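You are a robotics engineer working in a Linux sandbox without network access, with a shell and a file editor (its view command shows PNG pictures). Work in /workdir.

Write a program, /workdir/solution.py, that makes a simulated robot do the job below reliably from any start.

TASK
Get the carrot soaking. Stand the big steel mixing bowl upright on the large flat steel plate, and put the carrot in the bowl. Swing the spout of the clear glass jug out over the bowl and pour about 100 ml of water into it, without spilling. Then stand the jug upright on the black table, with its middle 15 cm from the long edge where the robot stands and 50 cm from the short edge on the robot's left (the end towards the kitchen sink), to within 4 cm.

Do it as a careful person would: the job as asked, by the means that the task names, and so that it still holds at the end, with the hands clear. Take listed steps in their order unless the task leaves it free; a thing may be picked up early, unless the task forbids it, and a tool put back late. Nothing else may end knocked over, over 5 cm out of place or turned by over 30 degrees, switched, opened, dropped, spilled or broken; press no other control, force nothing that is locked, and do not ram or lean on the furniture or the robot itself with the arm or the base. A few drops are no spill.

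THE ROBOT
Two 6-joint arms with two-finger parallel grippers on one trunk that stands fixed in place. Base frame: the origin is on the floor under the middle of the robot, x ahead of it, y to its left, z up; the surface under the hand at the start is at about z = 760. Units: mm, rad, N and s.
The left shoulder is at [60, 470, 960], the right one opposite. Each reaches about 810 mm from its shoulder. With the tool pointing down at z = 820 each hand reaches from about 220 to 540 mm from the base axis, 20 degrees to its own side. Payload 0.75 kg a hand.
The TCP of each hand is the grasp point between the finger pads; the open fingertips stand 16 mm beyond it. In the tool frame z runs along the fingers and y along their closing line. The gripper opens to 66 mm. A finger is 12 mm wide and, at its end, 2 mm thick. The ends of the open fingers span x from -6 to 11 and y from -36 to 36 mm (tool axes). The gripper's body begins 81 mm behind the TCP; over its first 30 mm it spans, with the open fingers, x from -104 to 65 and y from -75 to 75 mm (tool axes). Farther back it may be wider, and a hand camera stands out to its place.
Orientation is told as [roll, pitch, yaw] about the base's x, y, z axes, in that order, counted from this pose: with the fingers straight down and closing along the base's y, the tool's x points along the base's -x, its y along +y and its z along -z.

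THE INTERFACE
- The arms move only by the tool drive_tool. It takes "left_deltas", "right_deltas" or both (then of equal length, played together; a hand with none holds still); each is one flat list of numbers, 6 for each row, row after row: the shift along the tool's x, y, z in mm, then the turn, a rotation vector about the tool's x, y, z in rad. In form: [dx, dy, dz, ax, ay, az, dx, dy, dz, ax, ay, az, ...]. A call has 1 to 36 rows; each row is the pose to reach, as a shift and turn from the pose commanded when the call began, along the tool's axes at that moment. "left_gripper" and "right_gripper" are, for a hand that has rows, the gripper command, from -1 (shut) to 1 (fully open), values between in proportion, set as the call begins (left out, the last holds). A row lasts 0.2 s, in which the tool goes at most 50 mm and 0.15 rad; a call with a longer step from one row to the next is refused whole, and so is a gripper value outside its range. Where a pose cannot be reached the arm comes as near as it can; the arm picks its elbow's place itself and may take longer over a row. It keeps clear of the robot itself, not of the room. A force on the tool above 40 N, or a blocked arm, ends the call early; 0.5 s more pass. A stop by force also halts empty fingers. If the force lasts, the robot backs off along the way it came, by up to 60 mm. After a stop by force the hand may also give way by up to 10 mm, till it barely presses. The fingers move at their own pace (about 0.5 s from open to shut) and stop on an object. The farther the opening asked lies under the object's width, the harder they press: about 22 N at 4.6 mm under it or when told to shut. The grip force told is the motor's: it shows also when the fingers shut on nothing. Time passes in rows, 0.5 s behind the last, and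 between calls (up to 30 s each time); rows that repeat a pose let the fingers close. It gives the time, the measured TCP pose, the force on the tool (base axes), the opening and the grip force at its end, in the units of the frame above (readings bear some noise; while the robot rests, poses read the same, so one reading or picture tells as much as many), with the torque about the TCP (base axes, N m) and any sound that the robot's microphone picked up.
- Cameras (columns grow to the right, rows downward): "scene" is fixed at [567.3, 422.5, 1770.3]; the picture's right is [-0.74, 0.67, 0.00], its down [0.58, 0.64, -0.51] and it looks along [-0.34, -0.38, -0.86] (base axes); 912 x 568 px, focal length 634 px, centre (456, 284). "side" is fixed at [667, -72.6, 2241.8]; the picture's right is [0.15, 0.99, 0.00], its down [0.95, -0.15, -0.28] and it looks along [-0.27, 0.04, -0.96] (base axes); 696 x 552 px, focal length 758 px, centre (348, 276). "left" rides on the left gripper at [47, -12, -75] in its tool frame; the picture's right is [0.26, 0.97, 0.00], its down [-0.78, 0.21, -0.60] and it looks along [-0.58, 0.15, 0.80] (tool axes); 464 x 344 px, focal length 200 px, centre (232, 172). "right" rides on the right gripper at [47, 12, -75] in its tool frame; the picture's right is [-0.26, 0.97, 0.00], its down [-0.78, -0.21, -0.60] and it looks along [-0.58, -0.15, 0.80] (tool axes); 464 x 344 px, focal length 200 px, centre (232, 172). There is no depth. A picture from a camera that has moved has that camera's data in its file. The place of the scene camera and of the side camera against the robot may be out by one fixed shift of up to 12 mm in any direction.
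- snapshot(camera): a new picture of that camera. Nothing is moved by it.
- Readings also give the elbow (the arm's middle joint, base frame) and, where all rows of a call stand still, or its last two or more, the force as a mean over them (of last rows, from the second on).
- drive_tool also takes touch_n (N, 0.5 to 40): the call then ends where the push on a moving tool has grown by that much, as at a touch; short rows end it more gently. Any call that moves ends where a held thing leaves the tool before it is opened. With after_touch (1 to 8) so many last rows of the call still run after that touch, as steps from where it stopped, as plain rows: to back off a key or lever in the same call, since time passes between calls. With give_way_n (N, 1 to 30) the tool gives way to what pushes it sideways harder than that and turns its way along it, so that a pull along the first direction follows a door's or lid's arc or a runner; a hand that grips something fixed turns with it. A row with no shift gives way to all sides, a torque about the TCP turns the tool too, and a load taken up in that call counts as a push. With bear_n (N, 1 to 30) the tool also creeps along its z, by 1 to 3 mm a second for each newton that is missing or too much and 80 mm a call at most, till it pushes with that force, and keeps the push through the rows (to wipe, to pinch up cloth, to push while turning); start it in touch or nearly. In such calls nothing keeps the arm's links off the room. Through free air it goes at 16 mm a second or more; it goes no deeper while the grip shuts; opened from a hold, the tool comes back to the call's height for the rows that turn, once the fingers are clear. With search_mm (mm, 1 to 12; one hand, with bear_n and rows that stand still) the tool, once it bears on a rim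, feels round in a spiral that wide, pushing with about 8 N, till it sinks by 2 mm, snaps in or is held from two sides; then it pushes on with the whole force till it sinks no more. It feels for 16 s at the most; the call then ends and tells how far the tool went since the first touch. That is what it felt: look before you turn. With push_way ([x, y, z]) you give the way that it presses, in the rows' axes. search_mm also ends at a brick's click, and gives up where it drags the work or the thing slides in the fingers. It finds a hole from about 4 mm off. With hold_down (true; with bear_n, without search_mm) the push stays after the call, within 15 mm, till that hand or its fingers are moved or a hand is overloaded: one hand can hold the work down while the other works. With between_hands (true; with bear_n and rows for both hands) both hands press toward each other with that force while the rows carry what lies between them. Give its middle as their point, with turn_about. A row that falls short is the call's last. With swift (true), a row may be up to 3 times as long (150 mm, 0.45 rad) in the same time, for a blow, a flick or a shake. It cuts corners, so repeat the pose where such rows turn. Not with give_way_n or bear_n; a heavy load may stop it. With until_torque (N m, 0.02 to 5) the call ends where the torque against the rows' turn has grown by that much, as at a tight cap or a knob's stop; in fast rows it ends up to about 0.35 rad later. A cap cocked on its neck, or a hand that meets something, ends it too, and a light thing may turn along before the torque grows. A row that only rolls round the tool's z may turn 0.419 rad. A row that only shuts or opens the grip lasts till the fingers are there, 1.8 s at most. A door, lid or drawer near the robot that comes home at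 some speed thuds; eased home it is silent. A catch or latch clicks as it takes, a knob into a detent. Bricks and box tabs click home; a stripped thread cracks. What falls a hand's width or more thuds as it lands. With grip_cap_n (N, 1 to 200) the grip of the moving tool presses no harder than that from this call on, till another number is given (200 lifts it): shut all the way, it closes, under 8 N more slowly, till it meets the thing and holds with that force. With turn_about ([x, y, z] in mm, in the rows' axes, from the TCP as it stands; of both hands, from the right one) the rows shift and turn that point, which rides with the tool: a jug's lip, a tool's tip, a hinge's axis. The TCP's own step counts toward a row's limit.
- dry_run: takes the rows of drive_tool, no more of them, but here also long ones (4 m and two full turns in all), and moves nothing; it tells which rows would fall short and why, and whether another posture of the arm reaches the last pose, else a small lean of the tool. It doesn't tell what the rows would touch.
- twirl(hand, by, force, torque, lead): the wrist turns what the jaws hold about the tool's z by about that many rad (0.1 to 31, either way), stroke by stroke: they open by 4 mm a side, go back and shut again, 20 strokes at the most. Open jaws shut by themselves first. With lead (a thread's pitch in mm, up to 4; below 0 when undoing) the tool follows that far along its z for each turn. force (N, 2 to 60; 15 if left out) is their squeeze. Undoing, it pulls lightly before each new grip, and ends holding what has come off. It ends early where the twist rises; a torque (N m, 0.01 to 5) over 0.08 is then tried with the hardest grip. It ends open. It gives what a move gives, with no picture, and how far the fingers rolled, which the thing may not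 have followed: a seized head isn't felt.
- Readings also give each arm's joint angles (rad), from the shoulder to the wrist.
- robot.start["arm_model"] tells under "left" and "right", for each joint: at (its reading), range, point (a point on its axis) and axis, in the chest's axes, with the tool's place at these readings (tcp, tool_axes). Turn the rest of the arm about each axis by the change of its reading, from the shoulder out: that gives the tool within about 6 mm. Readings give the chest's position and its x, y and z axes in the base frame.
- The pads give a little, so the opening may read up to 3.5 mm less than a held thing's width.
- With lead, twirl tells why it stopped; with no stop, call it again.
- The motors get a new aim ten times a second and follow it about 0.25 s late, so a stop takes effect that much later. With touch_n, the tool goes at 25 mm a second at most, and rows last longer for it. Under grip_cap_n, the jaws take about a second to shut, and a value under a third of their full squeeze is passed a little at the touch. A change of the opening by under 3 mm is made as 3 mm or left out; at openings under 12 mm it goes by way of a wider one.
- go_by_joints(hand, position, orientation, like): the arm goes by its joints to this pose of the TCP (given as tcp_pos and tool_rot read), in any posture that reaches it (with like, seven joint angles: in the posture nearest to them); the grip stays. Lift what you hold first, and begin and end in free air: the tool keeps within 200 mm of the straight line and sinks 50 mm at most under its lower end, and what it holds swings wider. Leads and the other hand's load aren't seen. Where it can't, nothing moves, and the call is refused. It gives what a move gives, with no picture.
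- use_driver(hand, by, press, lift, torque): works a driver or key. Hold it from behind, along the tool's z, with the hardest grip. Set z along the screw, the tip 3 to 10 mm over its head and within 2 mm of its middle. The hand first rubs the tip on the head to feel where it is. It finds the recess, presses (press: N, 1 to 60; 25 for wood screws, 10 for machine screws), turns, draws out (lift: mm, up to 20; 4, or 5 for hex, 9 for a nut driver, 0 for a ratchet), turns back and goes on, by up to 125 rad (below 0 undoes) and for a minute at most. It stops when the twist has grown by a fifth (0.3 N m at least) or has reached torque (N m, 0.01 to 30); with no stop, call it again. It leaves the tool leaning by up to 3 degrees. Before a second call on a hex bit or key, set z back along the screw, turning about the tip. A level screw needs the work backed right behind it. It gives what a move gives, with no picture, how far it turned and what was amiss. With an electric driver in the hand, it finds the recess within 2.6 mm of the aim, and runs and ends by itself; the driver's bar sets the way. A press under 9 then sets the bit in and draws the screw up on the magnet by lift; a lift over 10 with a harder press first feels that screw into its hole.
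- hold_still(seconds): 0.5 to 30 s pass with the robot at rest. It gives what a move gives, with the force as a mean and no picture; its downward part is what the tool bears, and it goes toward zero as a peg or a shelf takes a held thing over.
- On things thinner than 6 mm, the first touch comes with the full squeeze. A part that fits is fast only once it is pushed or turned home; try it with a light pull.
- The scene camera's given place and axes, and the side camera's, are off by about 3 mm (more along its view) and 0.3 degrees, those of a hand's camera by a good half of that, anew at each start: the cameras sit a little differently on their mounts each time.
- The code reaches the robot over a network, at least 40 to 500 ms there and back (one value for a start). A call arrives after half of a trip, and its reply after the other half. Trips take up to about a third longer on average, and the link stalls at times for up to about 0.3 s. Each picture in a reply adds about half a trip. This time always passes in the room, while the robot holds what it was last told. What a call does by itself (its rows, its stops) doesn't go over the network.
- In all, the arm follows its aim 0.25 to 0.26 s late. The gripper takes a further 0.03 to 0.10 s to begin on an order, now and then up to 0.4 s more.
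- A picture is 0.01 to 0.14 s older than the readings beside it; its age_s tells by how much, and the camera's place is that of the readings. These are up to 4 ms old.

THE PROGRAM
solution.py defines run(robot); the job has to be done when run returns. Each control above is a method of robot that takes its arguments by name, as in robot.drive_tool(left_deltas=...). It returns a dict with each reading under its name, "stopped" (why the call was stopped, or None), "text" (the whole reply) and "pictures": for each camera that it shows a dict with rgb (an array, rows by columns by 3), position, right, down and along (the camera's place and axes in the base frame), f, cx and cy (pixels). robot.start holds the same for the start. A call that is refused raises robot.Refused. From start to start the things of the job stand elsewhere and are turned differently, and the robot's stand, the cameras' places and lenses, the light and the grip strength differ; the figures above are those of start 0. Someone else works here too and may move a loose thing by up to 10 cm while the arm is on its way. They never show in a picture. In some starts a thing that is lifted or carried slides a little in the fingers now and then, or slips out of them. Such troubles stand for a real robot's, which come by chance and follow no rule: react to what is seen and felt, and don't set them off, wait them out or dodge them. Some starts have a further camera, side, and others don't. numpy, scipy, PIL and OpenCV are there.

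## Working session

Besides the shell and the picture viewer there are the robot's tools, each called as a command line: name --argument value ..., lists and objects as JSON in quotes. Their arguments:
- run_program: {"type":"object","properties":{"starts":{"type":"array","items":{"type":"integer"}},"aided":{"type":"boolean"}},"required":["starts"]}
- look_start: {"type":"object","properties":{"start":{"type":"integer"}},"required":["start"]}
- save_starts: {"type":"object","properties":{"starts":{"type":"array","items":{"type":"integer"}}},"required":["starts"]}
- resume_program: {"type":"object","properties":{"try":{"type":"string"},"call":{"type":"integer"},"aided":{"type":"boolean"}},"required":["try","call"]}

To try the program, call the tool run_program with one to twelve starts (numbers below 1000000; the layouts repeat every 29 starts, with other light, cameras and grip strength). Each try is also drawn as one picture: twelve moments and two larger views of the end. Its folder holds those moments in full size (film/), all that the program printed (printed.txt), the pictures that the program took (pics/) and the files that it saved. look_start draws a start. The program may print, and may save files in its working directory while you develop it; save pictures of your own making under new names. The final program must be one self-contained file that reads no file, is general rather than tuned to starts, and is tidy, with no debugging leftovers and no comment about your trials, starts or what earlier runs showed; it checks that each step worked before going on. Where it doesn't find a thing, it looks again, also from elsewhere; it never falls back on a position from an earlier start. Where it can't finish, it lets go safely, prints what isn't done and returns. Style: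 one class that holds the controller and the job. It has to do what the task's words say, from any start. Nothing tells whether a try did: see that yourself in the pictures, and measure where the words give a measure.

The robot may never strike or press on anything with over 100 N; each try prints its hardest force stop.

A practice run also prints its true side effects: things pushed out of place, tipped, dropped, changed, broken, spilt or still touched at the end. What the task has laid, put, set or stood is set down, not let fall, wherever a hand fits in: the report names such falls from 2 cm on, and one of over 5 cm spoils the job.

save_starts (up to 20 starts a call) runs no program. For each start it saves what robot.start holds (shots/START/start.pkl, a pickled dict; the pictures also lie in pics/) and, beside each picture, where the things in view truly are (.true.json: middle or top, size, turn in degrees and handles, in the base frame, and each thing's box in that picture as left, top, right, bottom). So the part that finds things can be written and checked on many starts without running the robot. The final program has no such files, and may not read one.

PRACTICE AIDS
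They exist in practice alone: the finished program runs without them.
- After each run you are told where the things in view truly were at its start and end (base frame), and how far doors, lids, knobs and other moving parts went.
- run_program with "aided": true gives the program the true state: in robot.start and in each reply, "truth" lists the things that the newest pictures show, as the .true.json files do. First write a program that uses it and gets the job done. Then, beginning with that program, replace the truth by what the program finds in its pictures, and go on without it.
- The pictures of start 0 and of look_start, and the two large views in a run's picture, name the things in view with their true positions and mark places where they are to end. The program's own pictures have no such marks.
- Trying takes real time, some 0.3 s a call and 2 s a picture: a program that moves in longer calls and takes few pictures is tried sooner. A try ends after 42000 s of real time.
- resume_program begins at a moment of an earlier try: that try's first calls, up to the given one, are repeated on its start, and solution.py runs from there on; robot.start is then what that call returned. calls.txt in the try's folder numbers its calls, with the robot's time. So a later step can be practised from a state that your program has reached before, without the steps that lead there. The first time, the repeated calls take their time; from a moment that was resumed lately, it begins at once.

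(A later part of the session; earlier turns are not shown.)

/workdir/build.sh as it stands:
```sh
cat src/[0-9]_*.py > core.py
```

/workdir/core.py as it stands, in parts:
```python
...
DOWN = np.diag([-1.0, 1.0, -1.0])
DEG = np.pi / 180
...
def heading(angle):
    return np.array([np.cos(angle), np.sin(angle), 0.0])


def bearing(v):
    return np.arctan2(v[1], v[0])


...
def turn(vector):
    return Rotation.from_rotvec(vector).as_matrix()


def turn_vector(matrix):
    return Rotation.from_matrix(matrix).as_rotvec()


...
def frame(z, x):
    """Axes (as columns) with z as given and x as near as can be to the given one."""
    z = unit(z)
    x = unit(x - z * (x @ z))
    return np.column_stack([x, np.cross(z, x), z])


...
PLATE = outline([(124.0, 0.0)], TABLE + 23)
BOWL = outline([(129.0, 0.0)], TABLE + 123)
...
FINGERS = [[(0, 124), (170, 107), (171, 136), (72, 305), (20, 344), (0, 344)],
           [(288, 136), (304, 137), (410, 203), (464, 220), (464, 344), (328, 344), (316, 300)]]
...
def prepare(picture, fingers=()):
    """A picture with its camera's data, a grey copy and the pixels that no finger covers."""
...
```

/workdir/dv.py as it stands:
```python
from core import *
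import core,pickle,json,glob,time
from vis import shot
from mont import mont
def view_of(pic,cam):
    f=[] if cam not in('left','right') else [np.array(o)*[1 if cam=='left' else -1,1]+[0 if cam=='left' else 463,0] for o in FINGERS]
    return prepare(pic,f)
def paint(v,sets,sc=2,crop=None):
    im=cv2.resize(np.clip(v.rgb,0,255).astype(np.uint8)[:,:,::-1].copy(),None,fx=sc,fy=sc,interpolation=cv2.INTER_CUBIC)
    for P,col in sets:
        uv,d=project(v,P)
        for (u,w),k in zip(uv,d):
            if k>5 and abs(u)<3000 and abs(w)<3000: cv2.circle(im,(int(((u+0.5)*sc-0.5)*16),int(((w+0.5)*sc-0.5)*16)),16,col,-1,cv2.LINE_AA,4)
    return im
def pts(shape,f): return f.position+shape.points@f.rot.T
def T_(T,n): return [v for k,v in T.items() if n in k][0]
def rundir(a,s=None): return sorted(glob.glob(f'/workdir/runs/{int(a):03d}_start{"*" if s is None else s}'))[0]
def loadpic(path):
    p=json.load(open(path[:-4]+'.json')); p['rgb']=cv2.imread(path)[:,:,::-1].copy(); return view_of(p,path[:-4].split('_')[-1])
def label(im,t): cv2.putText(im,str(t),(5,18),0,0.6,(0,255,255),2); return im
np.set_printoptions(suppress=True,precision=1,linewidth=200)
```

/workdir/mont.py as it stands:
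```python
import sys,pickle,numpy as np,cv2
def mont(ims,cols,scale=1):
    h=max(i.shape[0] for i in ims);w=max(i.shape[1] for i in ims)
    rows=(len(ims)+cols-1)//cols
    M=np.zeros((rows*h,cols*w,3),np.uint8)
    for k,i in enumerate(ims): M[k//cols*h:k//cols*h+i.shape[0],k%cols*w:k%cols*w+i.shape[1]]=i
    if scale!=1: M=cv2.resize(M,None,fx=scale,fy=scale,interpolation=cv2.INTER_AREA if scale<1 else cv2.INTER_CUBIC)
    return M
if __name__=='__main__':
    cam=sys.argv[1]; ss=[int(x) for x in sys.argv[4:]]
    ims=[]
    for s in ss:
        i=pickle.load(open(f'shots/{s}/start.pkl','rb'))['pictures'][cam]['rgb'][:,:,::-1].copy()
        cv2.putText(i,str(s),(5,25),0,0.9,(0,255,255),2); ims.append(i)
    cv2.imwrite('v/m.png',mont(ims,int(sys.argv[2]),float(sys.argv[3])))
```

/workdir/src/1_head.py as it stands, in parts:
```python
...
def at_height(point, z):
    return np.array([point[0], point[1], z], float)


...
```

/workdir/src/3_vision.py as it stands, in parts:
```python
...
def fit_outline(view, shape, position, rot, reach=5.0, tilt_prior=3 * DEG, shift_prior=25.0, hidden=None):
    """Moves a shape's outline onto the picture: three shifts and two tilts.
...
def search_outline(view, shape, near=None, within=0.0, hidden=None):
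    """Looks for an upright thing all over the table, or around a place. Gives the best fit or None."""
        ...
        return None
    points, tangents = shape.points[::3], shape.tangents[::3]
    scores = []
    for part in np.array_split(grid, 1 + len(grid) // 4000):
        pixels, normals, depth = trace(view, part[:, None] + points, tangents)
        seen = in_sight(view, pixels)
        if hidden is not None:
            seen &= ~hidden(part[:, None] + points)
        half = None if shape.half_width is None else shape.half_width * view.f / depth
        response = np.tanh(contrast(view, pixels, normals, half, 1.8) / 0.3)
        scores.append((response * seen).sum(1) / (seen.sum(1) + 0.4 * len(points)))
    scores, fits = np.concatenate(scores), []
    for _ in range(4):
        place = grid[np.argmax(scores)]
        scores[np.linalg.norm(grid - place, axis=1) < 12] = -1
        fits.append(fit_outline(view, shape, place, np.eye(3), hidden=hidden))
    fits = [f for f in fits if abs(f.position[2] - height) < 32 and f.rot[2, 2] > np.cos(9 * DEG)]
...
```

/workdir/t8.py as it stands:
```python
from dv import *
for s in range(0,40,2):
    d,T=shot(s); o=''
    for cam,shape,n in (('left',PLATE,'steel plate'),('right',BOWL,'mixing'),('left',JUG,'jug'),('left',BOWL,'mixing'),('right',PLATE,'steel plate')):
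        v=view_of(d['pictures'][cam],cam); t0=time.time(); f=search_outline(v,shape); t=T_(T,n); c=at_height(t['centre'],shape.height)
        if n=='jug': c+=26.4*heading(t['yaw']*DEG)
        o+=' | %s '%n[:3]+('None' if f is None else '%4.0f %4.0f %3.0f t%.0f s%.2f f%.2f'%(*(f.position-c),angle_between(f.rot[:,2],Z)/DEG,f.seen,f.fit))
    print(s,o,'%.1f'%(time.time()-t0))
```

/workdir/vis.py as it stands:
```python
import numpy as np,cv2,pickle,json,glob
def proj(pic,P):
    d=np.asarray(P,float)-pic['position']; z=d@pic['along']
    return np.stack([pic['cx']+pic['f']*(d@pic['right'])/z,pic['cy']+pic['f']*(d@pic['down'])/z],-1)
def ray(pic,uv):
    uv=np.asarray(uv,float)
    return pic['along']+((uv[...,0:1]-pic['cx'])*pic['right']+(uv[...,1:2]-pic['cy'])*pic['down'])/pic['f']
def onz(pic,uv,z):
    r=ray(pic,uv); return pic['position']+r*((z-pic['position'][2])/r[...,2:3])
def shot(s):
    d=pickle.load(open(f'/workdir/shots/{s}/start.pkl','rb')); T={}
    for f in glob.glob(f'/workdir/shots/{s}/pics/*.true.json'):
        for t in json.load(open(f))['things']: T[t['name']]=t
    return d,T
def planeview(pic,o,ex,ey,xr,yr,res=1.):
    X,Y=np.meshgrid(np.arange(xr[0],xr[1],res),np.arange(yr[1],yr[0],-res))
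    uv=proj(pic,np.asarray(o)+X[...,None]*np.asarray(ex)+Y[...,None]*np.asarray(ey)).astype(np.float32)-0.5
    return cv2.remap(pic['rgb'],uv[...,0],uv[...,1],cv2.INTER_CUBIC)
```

```bash
cd /workdir && sed -i 's|half = None if shape.half_width is None else shape.half_width \* view.f / depth$|half = None if shape.half_width is None else shape.half_width * view.f / depth[..., None]|' src/3_vision.py && sh build.sh && python3 t8.py
```

```text
0  | ste   -3  -12   9 t3 s0.88 f1.00 | mix   10    9   5 t3 s0.89 f0.98 | jug   -7  -13   6 t3 s0.41 f0.94 | mix    6  -11  -1 t1 s0.16 f1.00 | ste   30   17  -1 t6 s0.43 f0.79 0.5
2  | ste  -20  -17   5 t4 s0.91 f1.00 | mix   13  -23  -6 t2 s0.52 f0.89 | jug  -12  -10   1 t5 s0.85 f0.94 | mix   -5  -16  -2 t1 s0.16 f1.00 | ste   15  -32 -27 t4 s0.40 f0.67 0.4
4  | ste  -16   -6   5 t3 s0.94 f0.99 | mix   -1   -3   5 t1 s0.93 f1.00 | jug  -13   -7   5 t3 s0.67 f0.95 | mix   -1   -4  -3 t0 s0.16 f1.00 | ste   12  -10  -0 t1 s0.50 f1.00 0.5
6  | ste    4  -19   7 t3 s0.97 f1.00 | mix   -1    4   2 t1 s0.91 f0.90 | jug   -3  -13  -1 t3 s0.78 f0.92 | mix    8  -18  -0 t1 s0.16 f0.95 | ste    4   -4   6 t1 s0.29 f1.00 0.6
8  | ste   -1   13   1 t1 s0.95 f1.00 | mix  -21    4   8 t3 s0.55 f1.00 | jug    4    3  14 t1 s0.43 f1.00 | mix   -1   14  -3 t0 s0.15 f1.00 | ste  -29    5  11 t1 s0.35 f0.64 0.5
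10  | ste  -40   20  -6 t7 s0.97 f1.00 | mix    2   -0   1 t1 s0.59 f1.00 | jug  -25   15  -2 t7 s0.57 f0.93 | mix   -7   24  -8 t0 s0.16 f1.00 | ste   22   17 -19 t5 s0.45 f0.63 0.5
12  | ste   10    2  10 t2 s0.88 f1.00 | mix   13  -11  14 t4 s0.88 f0.93 | jug   -5   -6  14 t1 s0.39 f0.96 | mix   20   -3  -8 t0 s0.17 f1.00 | ste   25  -20  -3 t3 s0.71 f1.00 0.5
14  | ste   -4   -7   3 t1 s0.95 f1.00 | mix   -8   -3   7 t2 s0.87 f1.00 | jug    6   -9   8 t1 s0.46 f0.93 | mix  -12   -4  -2 t1 s0.16 f0.95 | ste   -3  -10   3 t1 s0.36 f0.98 0.6
16  | ste   14    4   6 t2 s0.91 f1.00 | mix  -13   13   5 t3 s0.84 f0.88 | jug    2   -7  16 t1 s0.34 f1.00 | mix   16    1  -8 t0 s0.17 f1.00 | ste    2   24 -25 t3 s0.51 f1.00 0.6
18  | ste  -24  -23   2 t5 s0.89 f0.93 | mix   10   -1   6 t3 s0.82 f0.97 | jug    5  -13  -5 t5 s0.44 f0.98 | mix  -25  -22  -7 t0 s0.17 f0.95 | ste    6    9 -10 t3 s0.34 f0.59 0.4
20  | ste  -20  -20   2 t5 s0.90 f0.89 | mix  -15    2   5 t3 s0.54 f0.97 | jug   -6  -10  -5 t4 s0.53 f0.94 | mix   38  248  -9 t6 s0.85 f0.49 | ste  -13    2  -2 t6 s0.45 f0.74 0.5
22  | ste  -19   -1  -2 t3 s0.89 f1.00 | mix   -2    5   3 t1 s0.78 f0.99 | jug    0   -2   2 t3 s0.29 f0.94 | mix  -18   -0  -4 t0 s0.17 f1.00 | ste  -18   10  -3 t5 s0.38 f0.74 0.6
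24  | ste  -15   10  -8 t2 s0.42 f0.88 | mix  -14    9   7 t3 s0.78 f0.99 | jug   -9    7   5 t3 s0.62 f0.96 | mix  202  673   2 t8 s0.63 f0.53 | ste  -11   17 -28 t2 s0.63 f0.93 0.5
26  | ste    3    7  11 t0 s0.90 f1.00 | mix   -9   16  -0 t3 s0.87 f0.97 | jug   11    3  15 t1 s0.47 f0.89 | mix  109  601 -12 t6 s0.45 f0.76 | ste  -27   13  15 t2 s0.38 f0.87 0.6
28  | ste  -14   -9   7 t3 s0.75 f1.00 | mix    8   -5   5 t2 s0.72 f1.00 | jug  -11   -5   3 t3 s0.67 f0.90 | mix    3  -10   0 t1 s0.17 f1.00 | ste   13  -11  -3 t3 s0.49 f0.86 0.5
30  | ste  -11  -19  -3 t3 s0.78 f1.00 | mix   11    7   6 t2 s0.85 f0.94 | jug  -10  -22   5 t1 s0.74 f0.70 | mix    0  -14  -3 t1 s0.15 f1.00 | ste  -17   -2   2 t2 s0.49 f0.90 0.6
32  | ste  -10  -16   6 t2 s0.88 f1.00 | mix   -5   -2   4 t0 s0.81 f0.96 | jug  -16  -43 -11 t1 s0.20 f0.75 | mix   -9   -7  12 t0 s0.17 f1.00 | ste   -7   -7   1 t0 s0.43 f0.87 0.6
34  | ste   -5  -13  10 t2 s0.84 f1.00 | mix    8   -2   8 t3 s0.83 f0.99 | jug   -1  -14   5 t2 s0.32 f0.89 | mix  199  673   1 t3 s0.23 f1.00 | ste    3   -9  -3 t3 s0.42 f0.82 0.7
36  | ste   23   16  -2 t2 s0.68 f0.99 | mix    4   -8   8 t2 s0.84 f0.99 | jug   13    1  17 t3 s0.65 f0.92 | mix  -19  272   9 t2 s0.48 f0.45 | ste   18  -14  -4 t2 s0.47 f1.00 0.7
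38  | ste    8   -0   6 t1 s0.89 f1.00 | mix  -11    9   5 t2 s0.76 f0.98 | jug    1   -4  10 t1 s0.41 f1.00 | mix   10    0   1 t0 s0.16 f1.00 | ste  -11    7  16 t0 s0.50 f0.77 0.5
```

```bash
cd /workdir && cat > t9.py <<'E'
from dv import *
D=[]
for s in range(40):
    d,T=shot(s)
    for cam,shape,n in (('left',PLATE,'steel plate'),('right',BOWL,'mixing')):
        v=view_of(d['pictures'][cam],cam); t=T_(T,n); c=at_height(t['centre'],shape.height); f=search_outline(v,shape,c,60)
        if f is None or f.seen<0.7: continue
        f=fit_outline(v,shape,f.position,f.rot,reach=3,tilt_prior=10*DEG); 
        w=np.cross(f.rot[:,2],np.array([0,0,1.])); w=-w
        D.append((s,cam=='left',*w,*(f.position-c),*(f.position-np.array(d[cam+'_tcp_pos']))))
D=np.array(D); pickle.dump(D,open('v/D.pkl','wb'))
for l in (1,0):
    d=D[D[:,1]==l]; w=d[:,2:5]; e=d[:,5:8]; a=d[:,8:11]
    print('mean tilt',w.mean(0)/DEG,'sd',w.std(0)/DEG,'raw',e.mean(0),e.std(0))
    for back in (-100,-50,0,50,100,150,200):
        r=e-np.cross(w,a-back*Z); print(back,r.mean(0),r.std(0))
E
python3 t9.py
```

```text
mean tilt [-1.1  0.9  0. ] sd [1.6 2.6 0. ] raw [-7.1 -2.9  4.9] [14.3 13.4  4. ]
-100 [-3.8  0.9  5.3] [5.4 9.  2.9]
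-50 [-3.   1.9  5.3] [4.  8.2 2.9]
0 [-2.2  2.9  5.3] [3.6 7.6 2.9]
50 [-1.4  3.8  5.3] [4.6 7.1 2.9]
100 [-0.7  4.8  5.3] [6.3 7.  2.9]
150 [0.1 5.7 5.3] [8.2 7.2 2.9]
200 [0.9 6.7 5.3] [10.3  7.6  2.9]
mean tilt [ 0.2 -0.7  0. ] sd [1.6 2.  0. ] raw [0.8 1.7 6. ] [9.2 8.1 2.9]
-100 [-0.6  1.3  4.6] [5.6 5.3 2.4]
-50 [-1.2  1.1  4.6] [4.5 4.4 2.4]
0 [-1.8  1.   4.6] [3.9 3.9 2.4]
50 [-2.4  0.8  4.6] [4.1 3.8 2.4]
100 [-3.   0.6  4.6] [4.9 4.1 2.4]
150 [-3.6  0.5  4.6] [6.1 4.9 2.4]
200 [-4.3  0.3  4.6] [7.5 5.8 2.4]
```

```bash
cd /workdir && cat > src/4_arm.py <<'E'
# ---------------------------------------------------------------- the arms

HANDS = ("left", "right")
JOINTS = [0, 1, 3, 4, 5, 6]
WRIST = 200.0                # from the TCP back to the middle of the wrist
STRETCH = 565.0              # from shoulder to wrist; farther out, friction reads as a collision
STICTION = np.array([0.004, 0.013, 0.009, 0.004, 0.0055, 0.0045])   # how far each joint trails its command


def read_arm(start, hand):
    model, chest = start["arm_model"][hand], np.array(start["chest position"])
    axes = np.array(model["axis"])[JOINTS]
    return Record(at=np.array(model["at"])[JOINTS], limits=np.array(model["range"])[JOINTS],
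                  points=np.array(model["point"])[JOINTS] + chest, axes=axes / np.linalg.norm(axes, axis=1)[:, None],
                  shoulder=np.array(model["point"][1]) + chest, tcp=np.array(model["tcp"]) + chest,
                  rot=Rotation.from_matrix(np.array(model["tool_axes"]).T).as_matrix())


def forward(arm, joints):
    """The TCP's place and axes at these joint angles, and each joint's point and axis."""
    rot, shift, points, axes = np.eye(3), np.zeros(3), [], []
    for point, axis, angle in zip(arm.points, arm.axes, joints - arm.at):
        points.append(rot @ point + shift)
        axes.append(rot @ axis)
        step = cv2.Rodrigues(axis * angle)[0]
        shift, rot = shift + rot @ (point - step @ point), rot @ step
    return rot @ arm.tcp + shift, rot @ arm.rot, np.array(points), np.array(axes)


def inverse(arm, position, rot, joints):
    """Joint angles for a pose, starting from the given ones, and by how much they miss it."""
    for _ in range(40):
        now, axes_now, points, axes = forward(arm, joints)
        miss = np.r_[position - now, WRIST * turn_vector(rot @ axes_now.T)]
        if np.linalg.norm(miss) < 0.1:
            break
        jacobian = np.vstack([np.cross(axes, now - points).T, WRIST * axes.T])
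        step = np.linalg.solve(jacobian.T @ jacobian + 30 * np.eye(6), jacobian.T @ miss)
        joints = np.clip(joints + step / max(1.0, np.abs(step).max() / 0.4), *arm.limits.T)
    return joints, float(np.linalg.norm(miss))


def posture(arm, position, rot):
    """Joint angles for a pose with the elbow up and the wrist bent down, and by how much they miss it."""
    out = position - WRIST * rot[:, 2] - arm.shoulder
    swing = arm.axes[0, 2] * bearing(out)
    tries = [inverse(arm, position, rot, np.array([swing, 0.2, 1.5, 0.0, 1.4, roll])) for roll in (0.0, 2.1, -2.1)]
    return min(tries, key=lambda t: t[1] + 100 * (t[0][4] < 0) + 0.1 * abs(t[0][3]))


def stretch(arm, position, rot):
    return float(np.linalg.norm(position - WRIST * rot[:, 2] - arm.shoulder))


def between(start, end, step, swing):
    """Poses on the straight way to the end, no farther apart than step and swing."""
    (p0, r0), (p1, r1) = start, end
    rotation = turn_vector(r1 @ r0.T)
    count = max(1, int(np.ceil(max(np.linalg.norm(p1 - p0) / step, np.linalg.norm(rotation) / swing))))
    return [(p0 + (p1 - p0) * k / count, turn(rotation * k / count) @ r0) for k in range(1, count + 1)]


def camera_pose(eye, target, tool_x, side):
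    """The tool's pose that shows the target from there, in the part of the picture above the fingers."""
    sight = np.array([-0.25, 0.1 * side, 1.0])
    rot = frame(target - eye, tool_x) @ frame(sight, X).T
    return eye - rot @ np.array([47.0, -12.0 * side, -75.0]), rot


E
cat > src/5_ctl.py <<'E'
# ---------------------------------------------------------------- the controller and the job

class Trouble(Exception):
    """A step could not be done."""


class CarrotSoak:
    def __init__(self, robot):
        self.robot = robot
        self.state = robot.start
        self.arms = {hand: read_arm(robot.start, hand) for hand in HANDS}
        self.lead = {hand: np.zeros(6) for hand in HANDS}

    # ------------------------------------------------------------ moving

    def pose(self, hand):
        rot = Rotation.from_euler("xyz", self.state[f"{hand}_tool_rot"]).as_matrix() @ DOWN
        return np.array(self.state[f"{hand}_tcp_pos"], float), rot

    def joints(self, hand):
        read = np.array(self.state[f"{hand}_joint angles"])[JOINTS]
        return inverse(self.arms[hand], *self.pose(hand), read)[0]

    def opening(self, hand):
        return self.state[f"{hand}_gripper_width"]

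    def follow(self, hand, path, **options):
        """Drives through closely spaced poses, leading each joint by its stiction. False if the arm was stopped."""
        arm = self.arms[hand]
        for first in range(0, len(path), 34):
            joints, lead, rows = self.joints(hand), self.lead[hand], []
            origin, axes = forward(arm, joints + lead)[:2]
            for position, rot in path[first:first + 34]:
                ahead, miss = inverse(arm, position, rot, joints)
                if miss > 25:
                    raise Trouble(f"the {hand} hand can't reach {np.round(position)}")
                lead = np.clip(lead + np.clip(4 * (ahead - joints), -STICTION, STICTION), -STICTION, STICTION)
                joints = ahead
                position, rot = forward(arm, joints + lead)[:2]
                rows += [*(axes.T @ (position - origin)), *turn_vector(axes.T @ rot)]
            self.state = self.robot.drive_tool(**{f"{hand}_deltas": [float(v) for v in rows]}, **options)
            self.lead[hand] = lead
            if self.state["stopped"]:
                self.lead[hand] = np.zeros(6)
                return False
        return True

    def move(self, hand, *poses, step=25.0, swing=0.1):
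        """Goes through the poses on straight lines. False if the arm was stopped."""
        path, last = [], self.pose(hand)
        for pose in poses:
            path += between(last, pose, step, swing)
            last = pose
        return self.follow(hand, path)

    def travel(self, hand, position, rot, step=35.0, swing=0.12):
        """Goes through free air by the joints, so that the wrist turns the way it can, and never sags."""
        arm = self.arms[hand]
        goal = posture(arm, position, rot)[0]
        for _ in range(3):
            joints, last, path = self.joints(hand), self.pose(hand), []
            heights = np.linspace(last[0][2], position[2], 61)
            for k in range(1, 61):
                p, r = forward(arm, joints + (goal - joints) * k / 60)[:2]
                pose = at_height(p, max(p[2], heights[k])), r
                if k == 60 or len(between(last, pose, 0.7 * step, 0.7 * swing)) > 1:
                    path.append(pose)
                    last = pose
            if self.follow(hand, path):
                return
            step, swing = 0.6 * step, 0.6 * swing
        raise Trouble(f"the {hand} arm is held up on its way")

    def grip(self, hand, opening, rows=5):
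        """Sets the fingers' opening in mm; 0 squeezes."""
        self.state = self.robot.drive_tool(**{f"{hand}_deltas": [0.0] * 6 * rows,
                                              f"{hand}_gripper": float(np.clip(opening / 33 - 1, -1, 1))})
        if self.state["stopped"]:
            self.lead[hand] = np.zeros(6)

    def wait(self, seconds):
        self.state = self.robot.hold_still(seconds=seconds)

    # ------------------------------------------------------------ looking

    def look(self, hand):
        picture = self.robot.snapshot(camera=hand)["pictures"][hand]
        fingers = FINGERS if hand == "left" else [[(463 - u, v) for u, v in outline] for outline in FINGERS]
        return prepare(picture, fingers)
E
sh build.sh; cat > solution.py <<'E'
import sys; sys.path.insert(0,'/workdir')
from core import *
import pickle
def run(robot):
    c=CarrotSoak(robot); log=[]
    T={t['name']:t for t in (robot.start['truth']['things'] if isinstance(robot.start['truth'],dict) else robot.start['truth'])}
    P=at_height(T['large steel plate']['centre'],783); B=at_height(T['steel mixing bowl']['centre'],883)
    c.travel('right',np.array([300,-440,1150.]),DOWN)
    def shoot(h,tag,tgt,off,top):
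        p,R=camera_pose(tgt+off,tgt,heading(top*DEG),1 if h=='left' else -1); q,e=posture(c.arms[h],p,R)
        if e>1 or stretch(c.arms[h],p,R)>570: print('skip',tag,off,top,round(e),round(stretch(c.arms[h],p,R))); return
        c.travel(h,p,R); v=c.look(h); p1,R1=c.pose(h)
        log.append(dict(h=h,tag=tag,v=v,p=p1,R=R1,q=c.joints(h),tgt=tgt,truth=c.state['truth'],err=p1-p))
    h='left'
    for top in (180,135,90,45,0,-90,-135): shoot(h,'plate',P,np.array([-60,80,350]),top)
    shoot(h,'plate',P,np.array([-140,220,340]),-55); shoot(h,'plate',P,np.array([-200,0,340]),0); shoot(h,'plate',P,np.array([0,220,340]),-90)
    c.travel('left',np.array([300,470,1150.]),DOWN)
    h='right'
    for top in (180,135,90,45,0,-90,-135): shoot(h,'bowl',B,np.array([-60,-40,320]),top)
    shoot(h,'bowl',B,np.array([-40,-200,260]),80)
    shoot(h,'plate',P,np.array([-150,-90,300]),30); shoot(h,'plate',P,np.array([-80,-160,320]),-120)
    pickle.dump((log,c.arms),open('log.pkl','wb')); print(np.round([l['err'] for l in log]).tolist())
E
```

```text
(no output)
```

run_program --starts '[10,18,36]' --aided true

```text
start 10: the program crashed; ended at 19 s after 12 calls; force stops 0; side effects: none; picture: runs/013_start10/film.png
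truly, at the start (base frame, mm): steel mixing bowl middle [360.0, -200.0, 822.0], turned 90.0 degrees; large steel plate middle [370.0, 70.0, 772.0], turned 90.0 degrees; carrot middle [365.0, -512.0, 776.0], turned -48.0 degrees; glass jug middle [386.0, 285.0, 873.0], turned -180.0 degrees; black glass table top [350.0, -100.0, 760.0], turned 90.0 degrees; big burner knob middle [510.0, -197.0, 843.0], turned to 0.0 degrees (shut 0.0, open 160.0); banana leaf middle [659.0, -197.0, 950.0], its own corners [[721.0, -299.0, 954.0], [702.0, -86.0, 955.0], [598.0, -95.0, 959.0], [616.0, -308.0, 958.0]], 100% lying open; small burner knob middle [510.0, 163.0, 843.0], turned to 0.0 degrees (shut 0.0, open 160.0); white plate middle [685.0, -197.0, 944.0], turned 90.0 degrees; steel spoon middle [734.0, -272.0, 953.0], turned 92.0 degrees; batter tub middle [555.0, -475.0, 813.0], turned 90.0 degrees
truly, at the end (base frame, mm): steel mixing bowl middle [360.0, -200.0, 822.0], turned 90.0 degrees; large steel plate middle [370.0, 70.0, 772.0], turned 90.0 degrees; carrot middle [365.0, -512.0, 776.0], turned -48.0 degrees; glass jug middle [386.0, 285.0, 873.0], turned -180.0 degrees; black glass table top [350.0, -100.0, 760.0], turned 90.0 degrees; small burner knob middle [510.0, 163.0, 843.0], turned to 0.0 degrees (shut 0.0, open 160.0); big burner knob middle [510.0, -197.0, 843.0], turned to 0.0 degrees (shut 0.0, open 160.0); batter tub middle [555.0, -475.0, 813.0], turned 90.0 degrees
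truly, parts that move: big burner knob turns from 0 (shut) to 160 (open) degrees: 0 at the start, 0 to 0 on the way, 0 at the end; small burner knob turns from 0 (shut) to 160 (open) degrees: 0 at the start, 0 to 0 on the way, 0 at the end
Traceback (most recent call last):
  File "solution.py", line 15, in run
    for top in (180,135,90,45,0,-90,-135): shoot(h,'plate',P,np.array([-60,80,350]),top)
                                           ~~~~~^^^^^^^^^^^^^^^^^^^^^^^^^^^^^^^^^^^^^^^^
  File "solution.py", line 12, in shoot
    c.travel(h,p,R); v=c.look(h); p1,R1=c.pose(h)
    ~~~~~~~~^^^^^^^
  File "/workdir/core.py", line 351, in travel
    if self.follow(hand, path):
       ~~~~~~~~~~~^^^^^^^^^^^^
  File "/workdir/core.py", line 323, in follow
    self.state = self.robot.drive_tool(**{f"{hand}_deltas": [float(v) for v in rows]}, **options)
                 ~~~~~~~~~~~~~~~~~~~~~^^^^^^^^^^^^^^^^^^^^^^^^^^^^^^^^^^^^^^^^^^^^^^^^^^^^^^^^^^^
Refused: row 1 steps farther than a row can; nothing moved

start 18: the program crashed; ended at 13 s after 8 calls; force stops 0; side effects: none; picture: runs/013_start18/film.png
truly, at the start (base frame, mm): steel mixing bowl middle [362.0, -259.0, 822.0], turned -88.0 degrees; large steel plate middle [393.0, 24.0, 772.0], turned 174.0 degrees; carrot middle [304.0, -465.0, 776.0], turned 161.0 degrees; glass jug middle [386.0, 235.0, 873.0], turned -180.0 degrees; black glass table top [350.0, -150.0, 760.0], turned 90.0 degrees; small burner knob middle [510.0, 113.0, 843.0], turned to 0.0 degrees (shut 0.0, open 160.0); big burner knob middle [510.0, -247.0, 843.0], turned to 0.0 degrees (shut 0.0, open 160.0); banana leaf middle [659.0, -247.0, 950.0], its own corners [[721.0, -349.0, 954.0], [702.0, -136.0, 955.0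], [598.0, -145.0, 959.0], [616.0, -358.0, 958.0]], 100% lying open; white plate middle [685.0, -247.0, 944.0], turned 90.0 degrees
truly, at the end (base frame, mm): steel mixing bowl middle [362.0, -259.0, 822.0], turned -88.0 degrees; large steel plate middle [393.0, 24.0, 772.0], turned 174.0 degrees; carrot middle [304.0, -465.0, 776.0], turned 161.0 degrees; glass jug middle [386.0, 235.0, 873.0], turned -180.0 degrees; black glass table top [350.0, -150.0, 760.0], turned 90.0 degrees; small burner knob middle [510.0, 113.0, 843.0], turned to 0.0 degrees (shut 0.0, open 160.0); big burner knob middle [510.0, -247.0, 843.0], turned to 0.0 degrees (shut 0.0, open 160.0); beetroot idli middle [714.0, -76.0, 910.0]; batter tub middle [555.0, -525.0, 813.0], turned 90.0 degrees
truly, parts that move: small burner knob turns from 0 (shut) to 160 (open) degrees: 0 at the start, 0 to 0 on the way, 0 at the end; big burner knob turns from 0 (shut) to 160 (open) degrees: 0 at the start, 0 to 0 on the way, 0 at the end
skip plate [-60  80 350] 135 0 578
skip plate [-60  80 350] 90 0 581
Traceback (most recent call last):
  File "solution.py", line 15, in run
    for top in (180,135,90,45,0,-90,-135): shoot(h,'plate',P,np.array([-60,80,350]),top)
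                                           ~~~~~^^^^^^^^^^^^^^^^^^^^^^^^^^^^^^^^^^^^^^^^
  File "solution.py", line 12, in shoot
    c.travel(h,p,R); v=c.look(h); p1,R1=c.pose(h)
    ~~~~~~~~^^^^^^^
  File "/workdir/core.py", line 351, in travel
    if self.follow(hand, path):
       ~~~~~~~~~~~^^^^^^^^^^^^
  File "/workdir/core.py", line 323, in follow
    self.state = self.robot.drive_tool(**{f"{hand}_deltas": [float(v) for v in rows]}, **options)
                 ~~~~~~~~~~~~~~~~~~~~~^^^^^^^^^^^^^^^^^^^^^^^^^^^^^^^^^^^^^^^^^^^^^^^^^^^^^^^^^^^
Refused: row 1 steps farther than a row can; nothing moved

start 36: the program crashed; ended at 16 s after 12 calls; force stops 0; side effects: none; picture: runs/013_start36/film.png
truly, at the start (base frame, mm): steel mixing bowl middle [358.0, -111.0, 822.0], turned 2.0 degrees; large steel plate middle [331.0, 180.0, 772.0], turned 91.0 degrees; carrot middle [291.0, -393.0, 776.0], turned 108.0 degrees; glass jug middle [386.0, 385.0, 873.0], turned -180.0 degrees; black glass table top [350.0, 0.0, 760.0], turned 90.0 degrees; small burner knob middle [510.0, 263.0, 843.0], turned to 0.0 degrees (shut 0.0, open 160.0); big burner knob middle [510.0, -97.0, 843.0], turned to 0.0 degrees (shut 0.0, open 160.0); banana leaf middle [659.0, -97.0, 950.0], its own corners [[721.0, -199.0, 954.0], [702.0, 14.0, 955.0], [598.0, 5.0, 959.0], [616.0, -208.0, 958.0]], 100% lying open; white plate middle [685.0, -97.0, 944.0], turned 90.0 degrees; beetroot idli middle [714.0, 74.0, 910.0]
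truly, at the end (base frame, mm): steel mixing bowl middle [358.0, -111.0, 822.0], turned 2.0 degrees; large steel plate middle [331.0, 180.0, 772.0], turned 91.0 degrees; carrot middle [291.0, -393.0, 776.0], turned 108.0 degrees; glass jug middle [386.0, 385.0, 873.0], turned -180.0 degrees; black glass table top [350.0, 0.0, 760.0], turned 90.0 degrees; small burner knob middle [510.0, 263.0, 843.0], turned to 0.0 degrees (shut 0.0, open 160.0); batter tub middle [555.0, -375.0, 813.0], turned 90.0 degrees
truly, parts that move: small burner knob turns from 0 (shut) to 160 (open) degrees: 0 at the start, 0 to 0 on the way, 0 at the end; big burner knob turns from 0 (shut) to 160 (open) degrees: 0 at the start, 0 to 0 on the way, 0 at the end
Traceback (most recent call last):
  File "solution.py", line 15, in run
    for top in (180,135,90,45,0,-90,-135): shoot(h,'plate',P,np.array([-60,80,350]),top)
                                           ~~~~~^^^^^^^^^^^^^^^^^^^^^^^^^^^^^^^^^^^^^^^^
  File "solution.py", line 12, in shoot
    c.travel(h,p,R); v=c.look(h); p1,R1=c.pose(h)
    ~~~~~~~~^^^^^^^
  File "/workdir/core.py", line 351, in travel
    if self.follow(hand, path):
       ~~~~~~~~~~~^^^^^^^^^^^^
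  File "/workdir/core.py", line 323, in follow
    self.state = self.robot.drive_tool(**{f"{hand}_deltas": [float(v) for v in rows]}, **options)
                 ~~~~~~~~~~~~~~~~~~~~~^^^^^^^^^^^^^^^^^^^^^^^^^^^^^^^^^^^^^^^^^^^^^^^^^^^^^^^^^^^
Refused: row 1 steps farther than a row can; nothing moved
```

```bash
cd /workdir && python3 - <<'E'
import re
s=open('src/5_ctl.py').read()
a=s.index("        for _ in range(3):\n            joints, last, path"); b=s.index("            if self.follow(hand, path):\n                return")
s=s[:a]+'''        for _ in range(3):
            joints, height, count = self.joints(hand), self.pose(hand)[0][2], 12
            for _ in range(2):
                path = []
                for share in np.linspace(0, 1, count + 1):
                    p, r = forward(arm, joints + share * (goal - joints))[:2]
                    path.append((at_height(p, max(p[2], height + share * (position[2] - height))), r))
                pace = max(strides(a, b, step, swing) for a, b in zip(path, path[1:]))
                count = max(1, int(np.ceil(count * pace)))
'''+s[b:].replace("self.follow(hand, path):\n                return\n            step","self.follow(hand, path[1:]):\n                return\n            step")
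open('src/5_ctl.py','w').write(s)
s=open('src/4_arm.py').read()
a=s.index("def between"); b=s.index("def camera_pose")
s=s[:a]+'''def strides(start, end, step, swing):
    """How many rows lie between two poses if a row may shift by step and turn by swing."""
    return max(np.linalg.norm(end[0] - start[0]) / step, np.linalg.norm(turn_vector(end[1] @ start[1].T)) / swing)


def between(start, end, step, swing):
    """The rows' poses on the straight way to the end."""
    (p0, r0), (p1, r1) = start, end
    rotation = turn_vector(r1 @ r0.T)
    shares = np.linspace(0, 1, 1 + max(1, int(np.ceil(strides(start, end, step, swing)))))[1:]
    return [(p0 + share * (p1 - p0), turn(share * rotation) @ r0) for share in shares]


'''+s[b:]
open('src/4_arm.py','w').write(s)
E
sh build.sh; sed -i 's/np.array(\[-60,80,350\])/np.array([-70,100,330])/' solution.py
```

```text
(no output)
```

run_program --starts '[10,18,36]' --aided true

```text
start 10: the program ran to its end; ended at 111 s after 45 calls; force stops 0; side effects: none; picture: runs/014_start10/film.png
truly, at the start (base frame, mm): steel mixing bowl middle [360.0, -200.0, 822.0], turned 90.0 degrees; large steel plate middle [370.0, 70.0, 772.0], turned 90.0 degrees; carrot middle [365.0, -512.0, 776.0], turned -48.0 degrees; glass jug middle [386.0, 285.0, 873.0], turned -180.0 degrees; black glass table top [350.0, -100.0, 760.0], turned 90.0 degrees; big burner knob middle [510.0, -197.0, 843.0], turned to 0.0 degrees (shut 0.0, open 160.0); banana leaf middle [659.0, -197.0, 950.0], its own corners [[721.0, -299.0, 954.0], [702.0, -86.0, 955.0], [598.0, -95.0, 959.0], [616.0, -308.0, 958.0]], 100% lying open; small burner knob middle [510.0, 163.0, 843.0], turned to 0.0 degrees (shut 0.0, open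 160.0); white plate middle [685.0, -197.0, 944.0], turned 90.0 degrees; steel spoon middle [734.0, -272.0, 953.0], turned 92.0 degrees; batter tub middle [555.0, -475.0, 813.0], turned 90.0 degrees
truly, at the end (base frame, mm): steel mixing bowl middle [360.0, -200.0, 822.0], turned 90.0 degrees; large steel plate middle [370.0, 70.0, 772.0], turned 90.0 degrees; carrot middle [365.0, -512.0, 776.0], turned -48.0 degrees; glass jug middle [386.0, 285.0, 873.0], turned -180.0 degrees; black glass table top [350.0, -100.0, 760.0], turned 90.0 degrees; big burner knob middle [510.0, -197.0, 843.0], turned to 0.0 degrees (shut 0.0, open 160.0); small burner knob middle [510.0, 163.0, 843.0], turned to 0.0 degrees (shut 0.0, open 160.0); cauliflower middle [330.0, 615.0, 826.0], turned 90.0 degrees; banana leaf middle [659.0, -197.0, 950.0], its own corners [[721.0, -299.0, 954.0], [702.0, -86.0, 955.0], [598.0, -95.0, 959.0], [616.0, -308.0, 958.0]], 100% lying open; idli pot lid middle [578.0, 470.0, 909.0], turned 90.0 degrees; white plate middle [685.0, -197.0, 944.0], turned 90.0 degrees; beetroot idli middle [714.0, -26.0, 910.0]; idli pot middle [578.0, 470.0, 821.0], turned 118.0 degrees
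truly, parts that move: big burner knob turns from 0 (shut) to 160 (open) degrees: 0 at the start, 0 to 0 on the way, 0 at the end; small burner knob turns from 0 (shut) to 160 (open) degrees: 0 at the start, 0 to 0 on the way, 0 at the end
skip plate [-140  220  340] -55 7 237
[[1.0, -2.0, -4.0], [-2.0, 3.0, 5.0], [0.0, 0.0, -1.0], [0.0, -2.0, -4.0], [-1.0, 0.0, 1.0], [0.0, -0.0, 1.0], [-1.0, 1.0, 2.0], [0.0, -0.0, 1.0], [-0.0, 0.0, 0.0], [5.0, -1.0, -4.0], [-1.0, 2.0, 1.0], [1.0, 0.0, 1.0], [1.0, 0.0, 0.0], [-1.0, 1.0, -1.0], [1.0, 0.0, -0.0], [1.0, -0.0, 0.0], [-2.0, -1.0, -1.0], [0.0, -1.0, -2.0], [0.0, -1.0, -1.0]]

start 18: the program ran to its end; ended at 111 s after 47 calls; force stops 0; side effects: none; picture: runs/014_start18/film.png
truly, at the start (base frame, mm): steel mixing bowl middle [362.0, -259.0, 822.0], turned -88.0 degrees; large steel plate middle [393.0, 24.0, 772.0], turned 174.0 degrees; carrot middle [304.0, -465.0, 776.0], turned 161.0 degrees; glass jug middle [386.0, 235.0, 873.0], turned -180.0 degrees; black glass table top [350.0, -150.0, 760.0], turned 90.0 degrees; small burner knob middle [510.0, 113.0, 843.0], turned to 0.0 degrees (shut 0.0, open 160.0); big burner knob middle [510.0, -247.0, 843.0], turned to 0.0 degrees (shut 0.0, open 160.0); banana leaf middle [659.0, -247.0, 950.0], its own corners [[721.0, -349.0, 954.0], [702.0, -136.0, 955.0], [598.0, -145.0, 959.0], [616.0, -358.0, 958.0]], 100% lying open; white plate middle [685.0, -247.0, 944.0], turned 90.0 degrees
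truly, at the end (base frame, mm): steel mixing bowl middle [362.0, -259.0, 822.0], turned -88.0 degrees; large steel plate middle [393.0, 24.0, 772.0], turned 174.0 degrees; carrot middle [304.0, -465.0, 776.0], turned 161.0 degrees; glass jug middle [386.0, 235.0, 873.0], turned -180.0 degrees; black glass table top [350.0, -150.0, 760.0], turned 90.0 degrees; big burner knob middle [510.0, -247.0, 843.0], turned to 0.0 degrees (shut 0.0, open 160.0); small burner knob middle [510.0, 113.0, 843.0], turned to 0.0 degrees (shut 0.0, open 160.0); cauliflower middle [330.0, 565.0, 826.0], turned 90.0 degrees; banana leaf middle [659.0, -247.0, 950.0], its own corners [[721.0, -349.0, 954.0], [702.0, -136.0, 955.0], [598.0, -145.0, 959.0], [616.0, -358.0, 958.0]], 100% lying open; white plate middle [685.0, -247.0, 944.0], turned 90.0 degrees; beetroot idli middle [714.0, -76.0, 910.0]; idli pot lid middle [578.0, 420.0, 909.0], turned 90.0 degrees; beetroot idli middle [756.0, -16.0, 910.0]; idli stand middle [765.0, -67.0, 926.0], turned 90.0 degrees; beetroot idli middle [774.0, -118.0, 910.0]; idli pot middle [578.0, 420.0, 821.0], turned 118.0 degrees
truly, parts that move: small burner knob turns from 0 (shut) to 160 (open) degrees: 0 at the start, 0 to 0 on the way, 0 at the end; big burner knob turns from 0 (shut) to 160 (open) degrees: 0 at the start, 0 to 0 on the way, 0 at the end
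[[1.0, 0.0, -3.0], [-1.0, 1.0, 6.0], [-1.0, -0.0, 0.0], [0.0, -1.0, -7.0], [-1.0, 1.0, 2.0], [0.0, 0.0, -1.0], [-1.0, -0.0, 5.0], [-1.0, -1.0, 1.0], [-0.0, -0.0, -1.0], [-0.0, 1.0, 2.0], [6.0, 2.0, -1.0], [0.0, -1.0, 0.0], [-1.0, 0.0, 1.0], [-1.0, 0.0, 0.0], [-0.0, -0.0, 1.0], [-0.0, 0.0, -1.0], [1.0, 0.0, 0.0], [-0.0, -1.0, -0.0], [1.0, -2.0, -4.0], [-0.0, 0.0, 1.0]]

start 36: the program ran to its end; ended at 95 s after 42 calls; force stops 0; side effects: none; picture: runs/014_start36/film.png
truly, at the start (base frame, mm): steel mixing bowl middle [358.0, -111.0, 822.0], turned 2.0 degrees; large steel plate middle [331.0, 180.0, 772.0], turned 91.0 degrees; carrot middle [291.0, -393.0, 776.0], turned 108.0 degrees; glass jug middle [386.0, 385.0, 873.0], turned -180.0 degrees; black glass table top [350.0, 0.0, 760.0], turned 90.0 degrees; small burner knob middle [510.0, 263.0, 843.0], turned to 0.0 degrees (shut 0.0, open 160.0); big burner knob middle [510.0, -97.0, 843.0], turned to 0.0 degrees (shut 0.0, open 160.0); banana leaf middle [659.0, -97.0, 950.0], its own corners [[721.0, -199.0, 954.0], [702.0, 14.0, 955.0], [598.0, 5.0, 959.0], [616.0, -208.0, 958.0]], 100% lying open; white plate middle [685.0, -97.0, 944.0], turned 90.0 degrees; beetroot idli middle [714.0, 74.0, 910.0]
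truly, at the end (base frame, mm): steel mixing bowl middle [358.0, -111.0, 822.0], turned 2.0 degrees; large steel plate middle [331.0, 180.0, 772.0], turned 91.0 degrees; carrot middle [291.0, -393.0, 776.0], turned 108.0 degrees; glass jug middle [386.0, 385.0, 873.0], turned -180.0 degrees; black glass table top [350.0, 0.0, 760.0], turned 90.0 degrees; small burner knob middle [510.0, 263.0, 843.0], turned to 0.0 degrees (shut 0.0, open 160.0); idli pot lid middle [578.0, 570.0, 909.0], turned 90.0 degrees; big burner knob middle [510.0, -97.0, 843.0], turned to 0.0 degrees (shut 0.0, open 160.0); cauliflower middle [330.0, 715.0, 826.0], turned 90.0 degrees
truly, parts that move: small burner knob turns from 0 (shut) to 160 (open) degrees: 0 at the start, 0 to 0 on the way, 0 at the end; big burner knob turns from 0 (shut) to 160 (open) degrees: 0 at the start, 0 to 0 on the way, 0 at the end
skip bowl [-60 -40 320] -90 0 578
skip bowl [-60 -40 320] -135 0 577
skip plate [ -80 -160  320] -120 0 601
[[2.0, -0.0, -2.0], [-2.0, 1.0, 2.0], [1.0, 0.0, -2.0], [-2.0, -1.0, 1.0], [0.0, 1.0, 1.0], [0.0, 0.0, -1.0], [1.0, -1.0, 1.0], [-2.0, -1.0, 0.0], [-1.0, 1.0, 1.0], [-2.0, -0.0, -0.0], [3.0, 4.0, -1.0], [-0.0, -2.0, -4.0], [-1.0, 1.0, 0.0], [-0.0, -0.0, -2.0], [-0.0, -0.0, 2.0], [-1.0, -1.0, 1.0], [-2.0, 3.0, -0.0]]
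```

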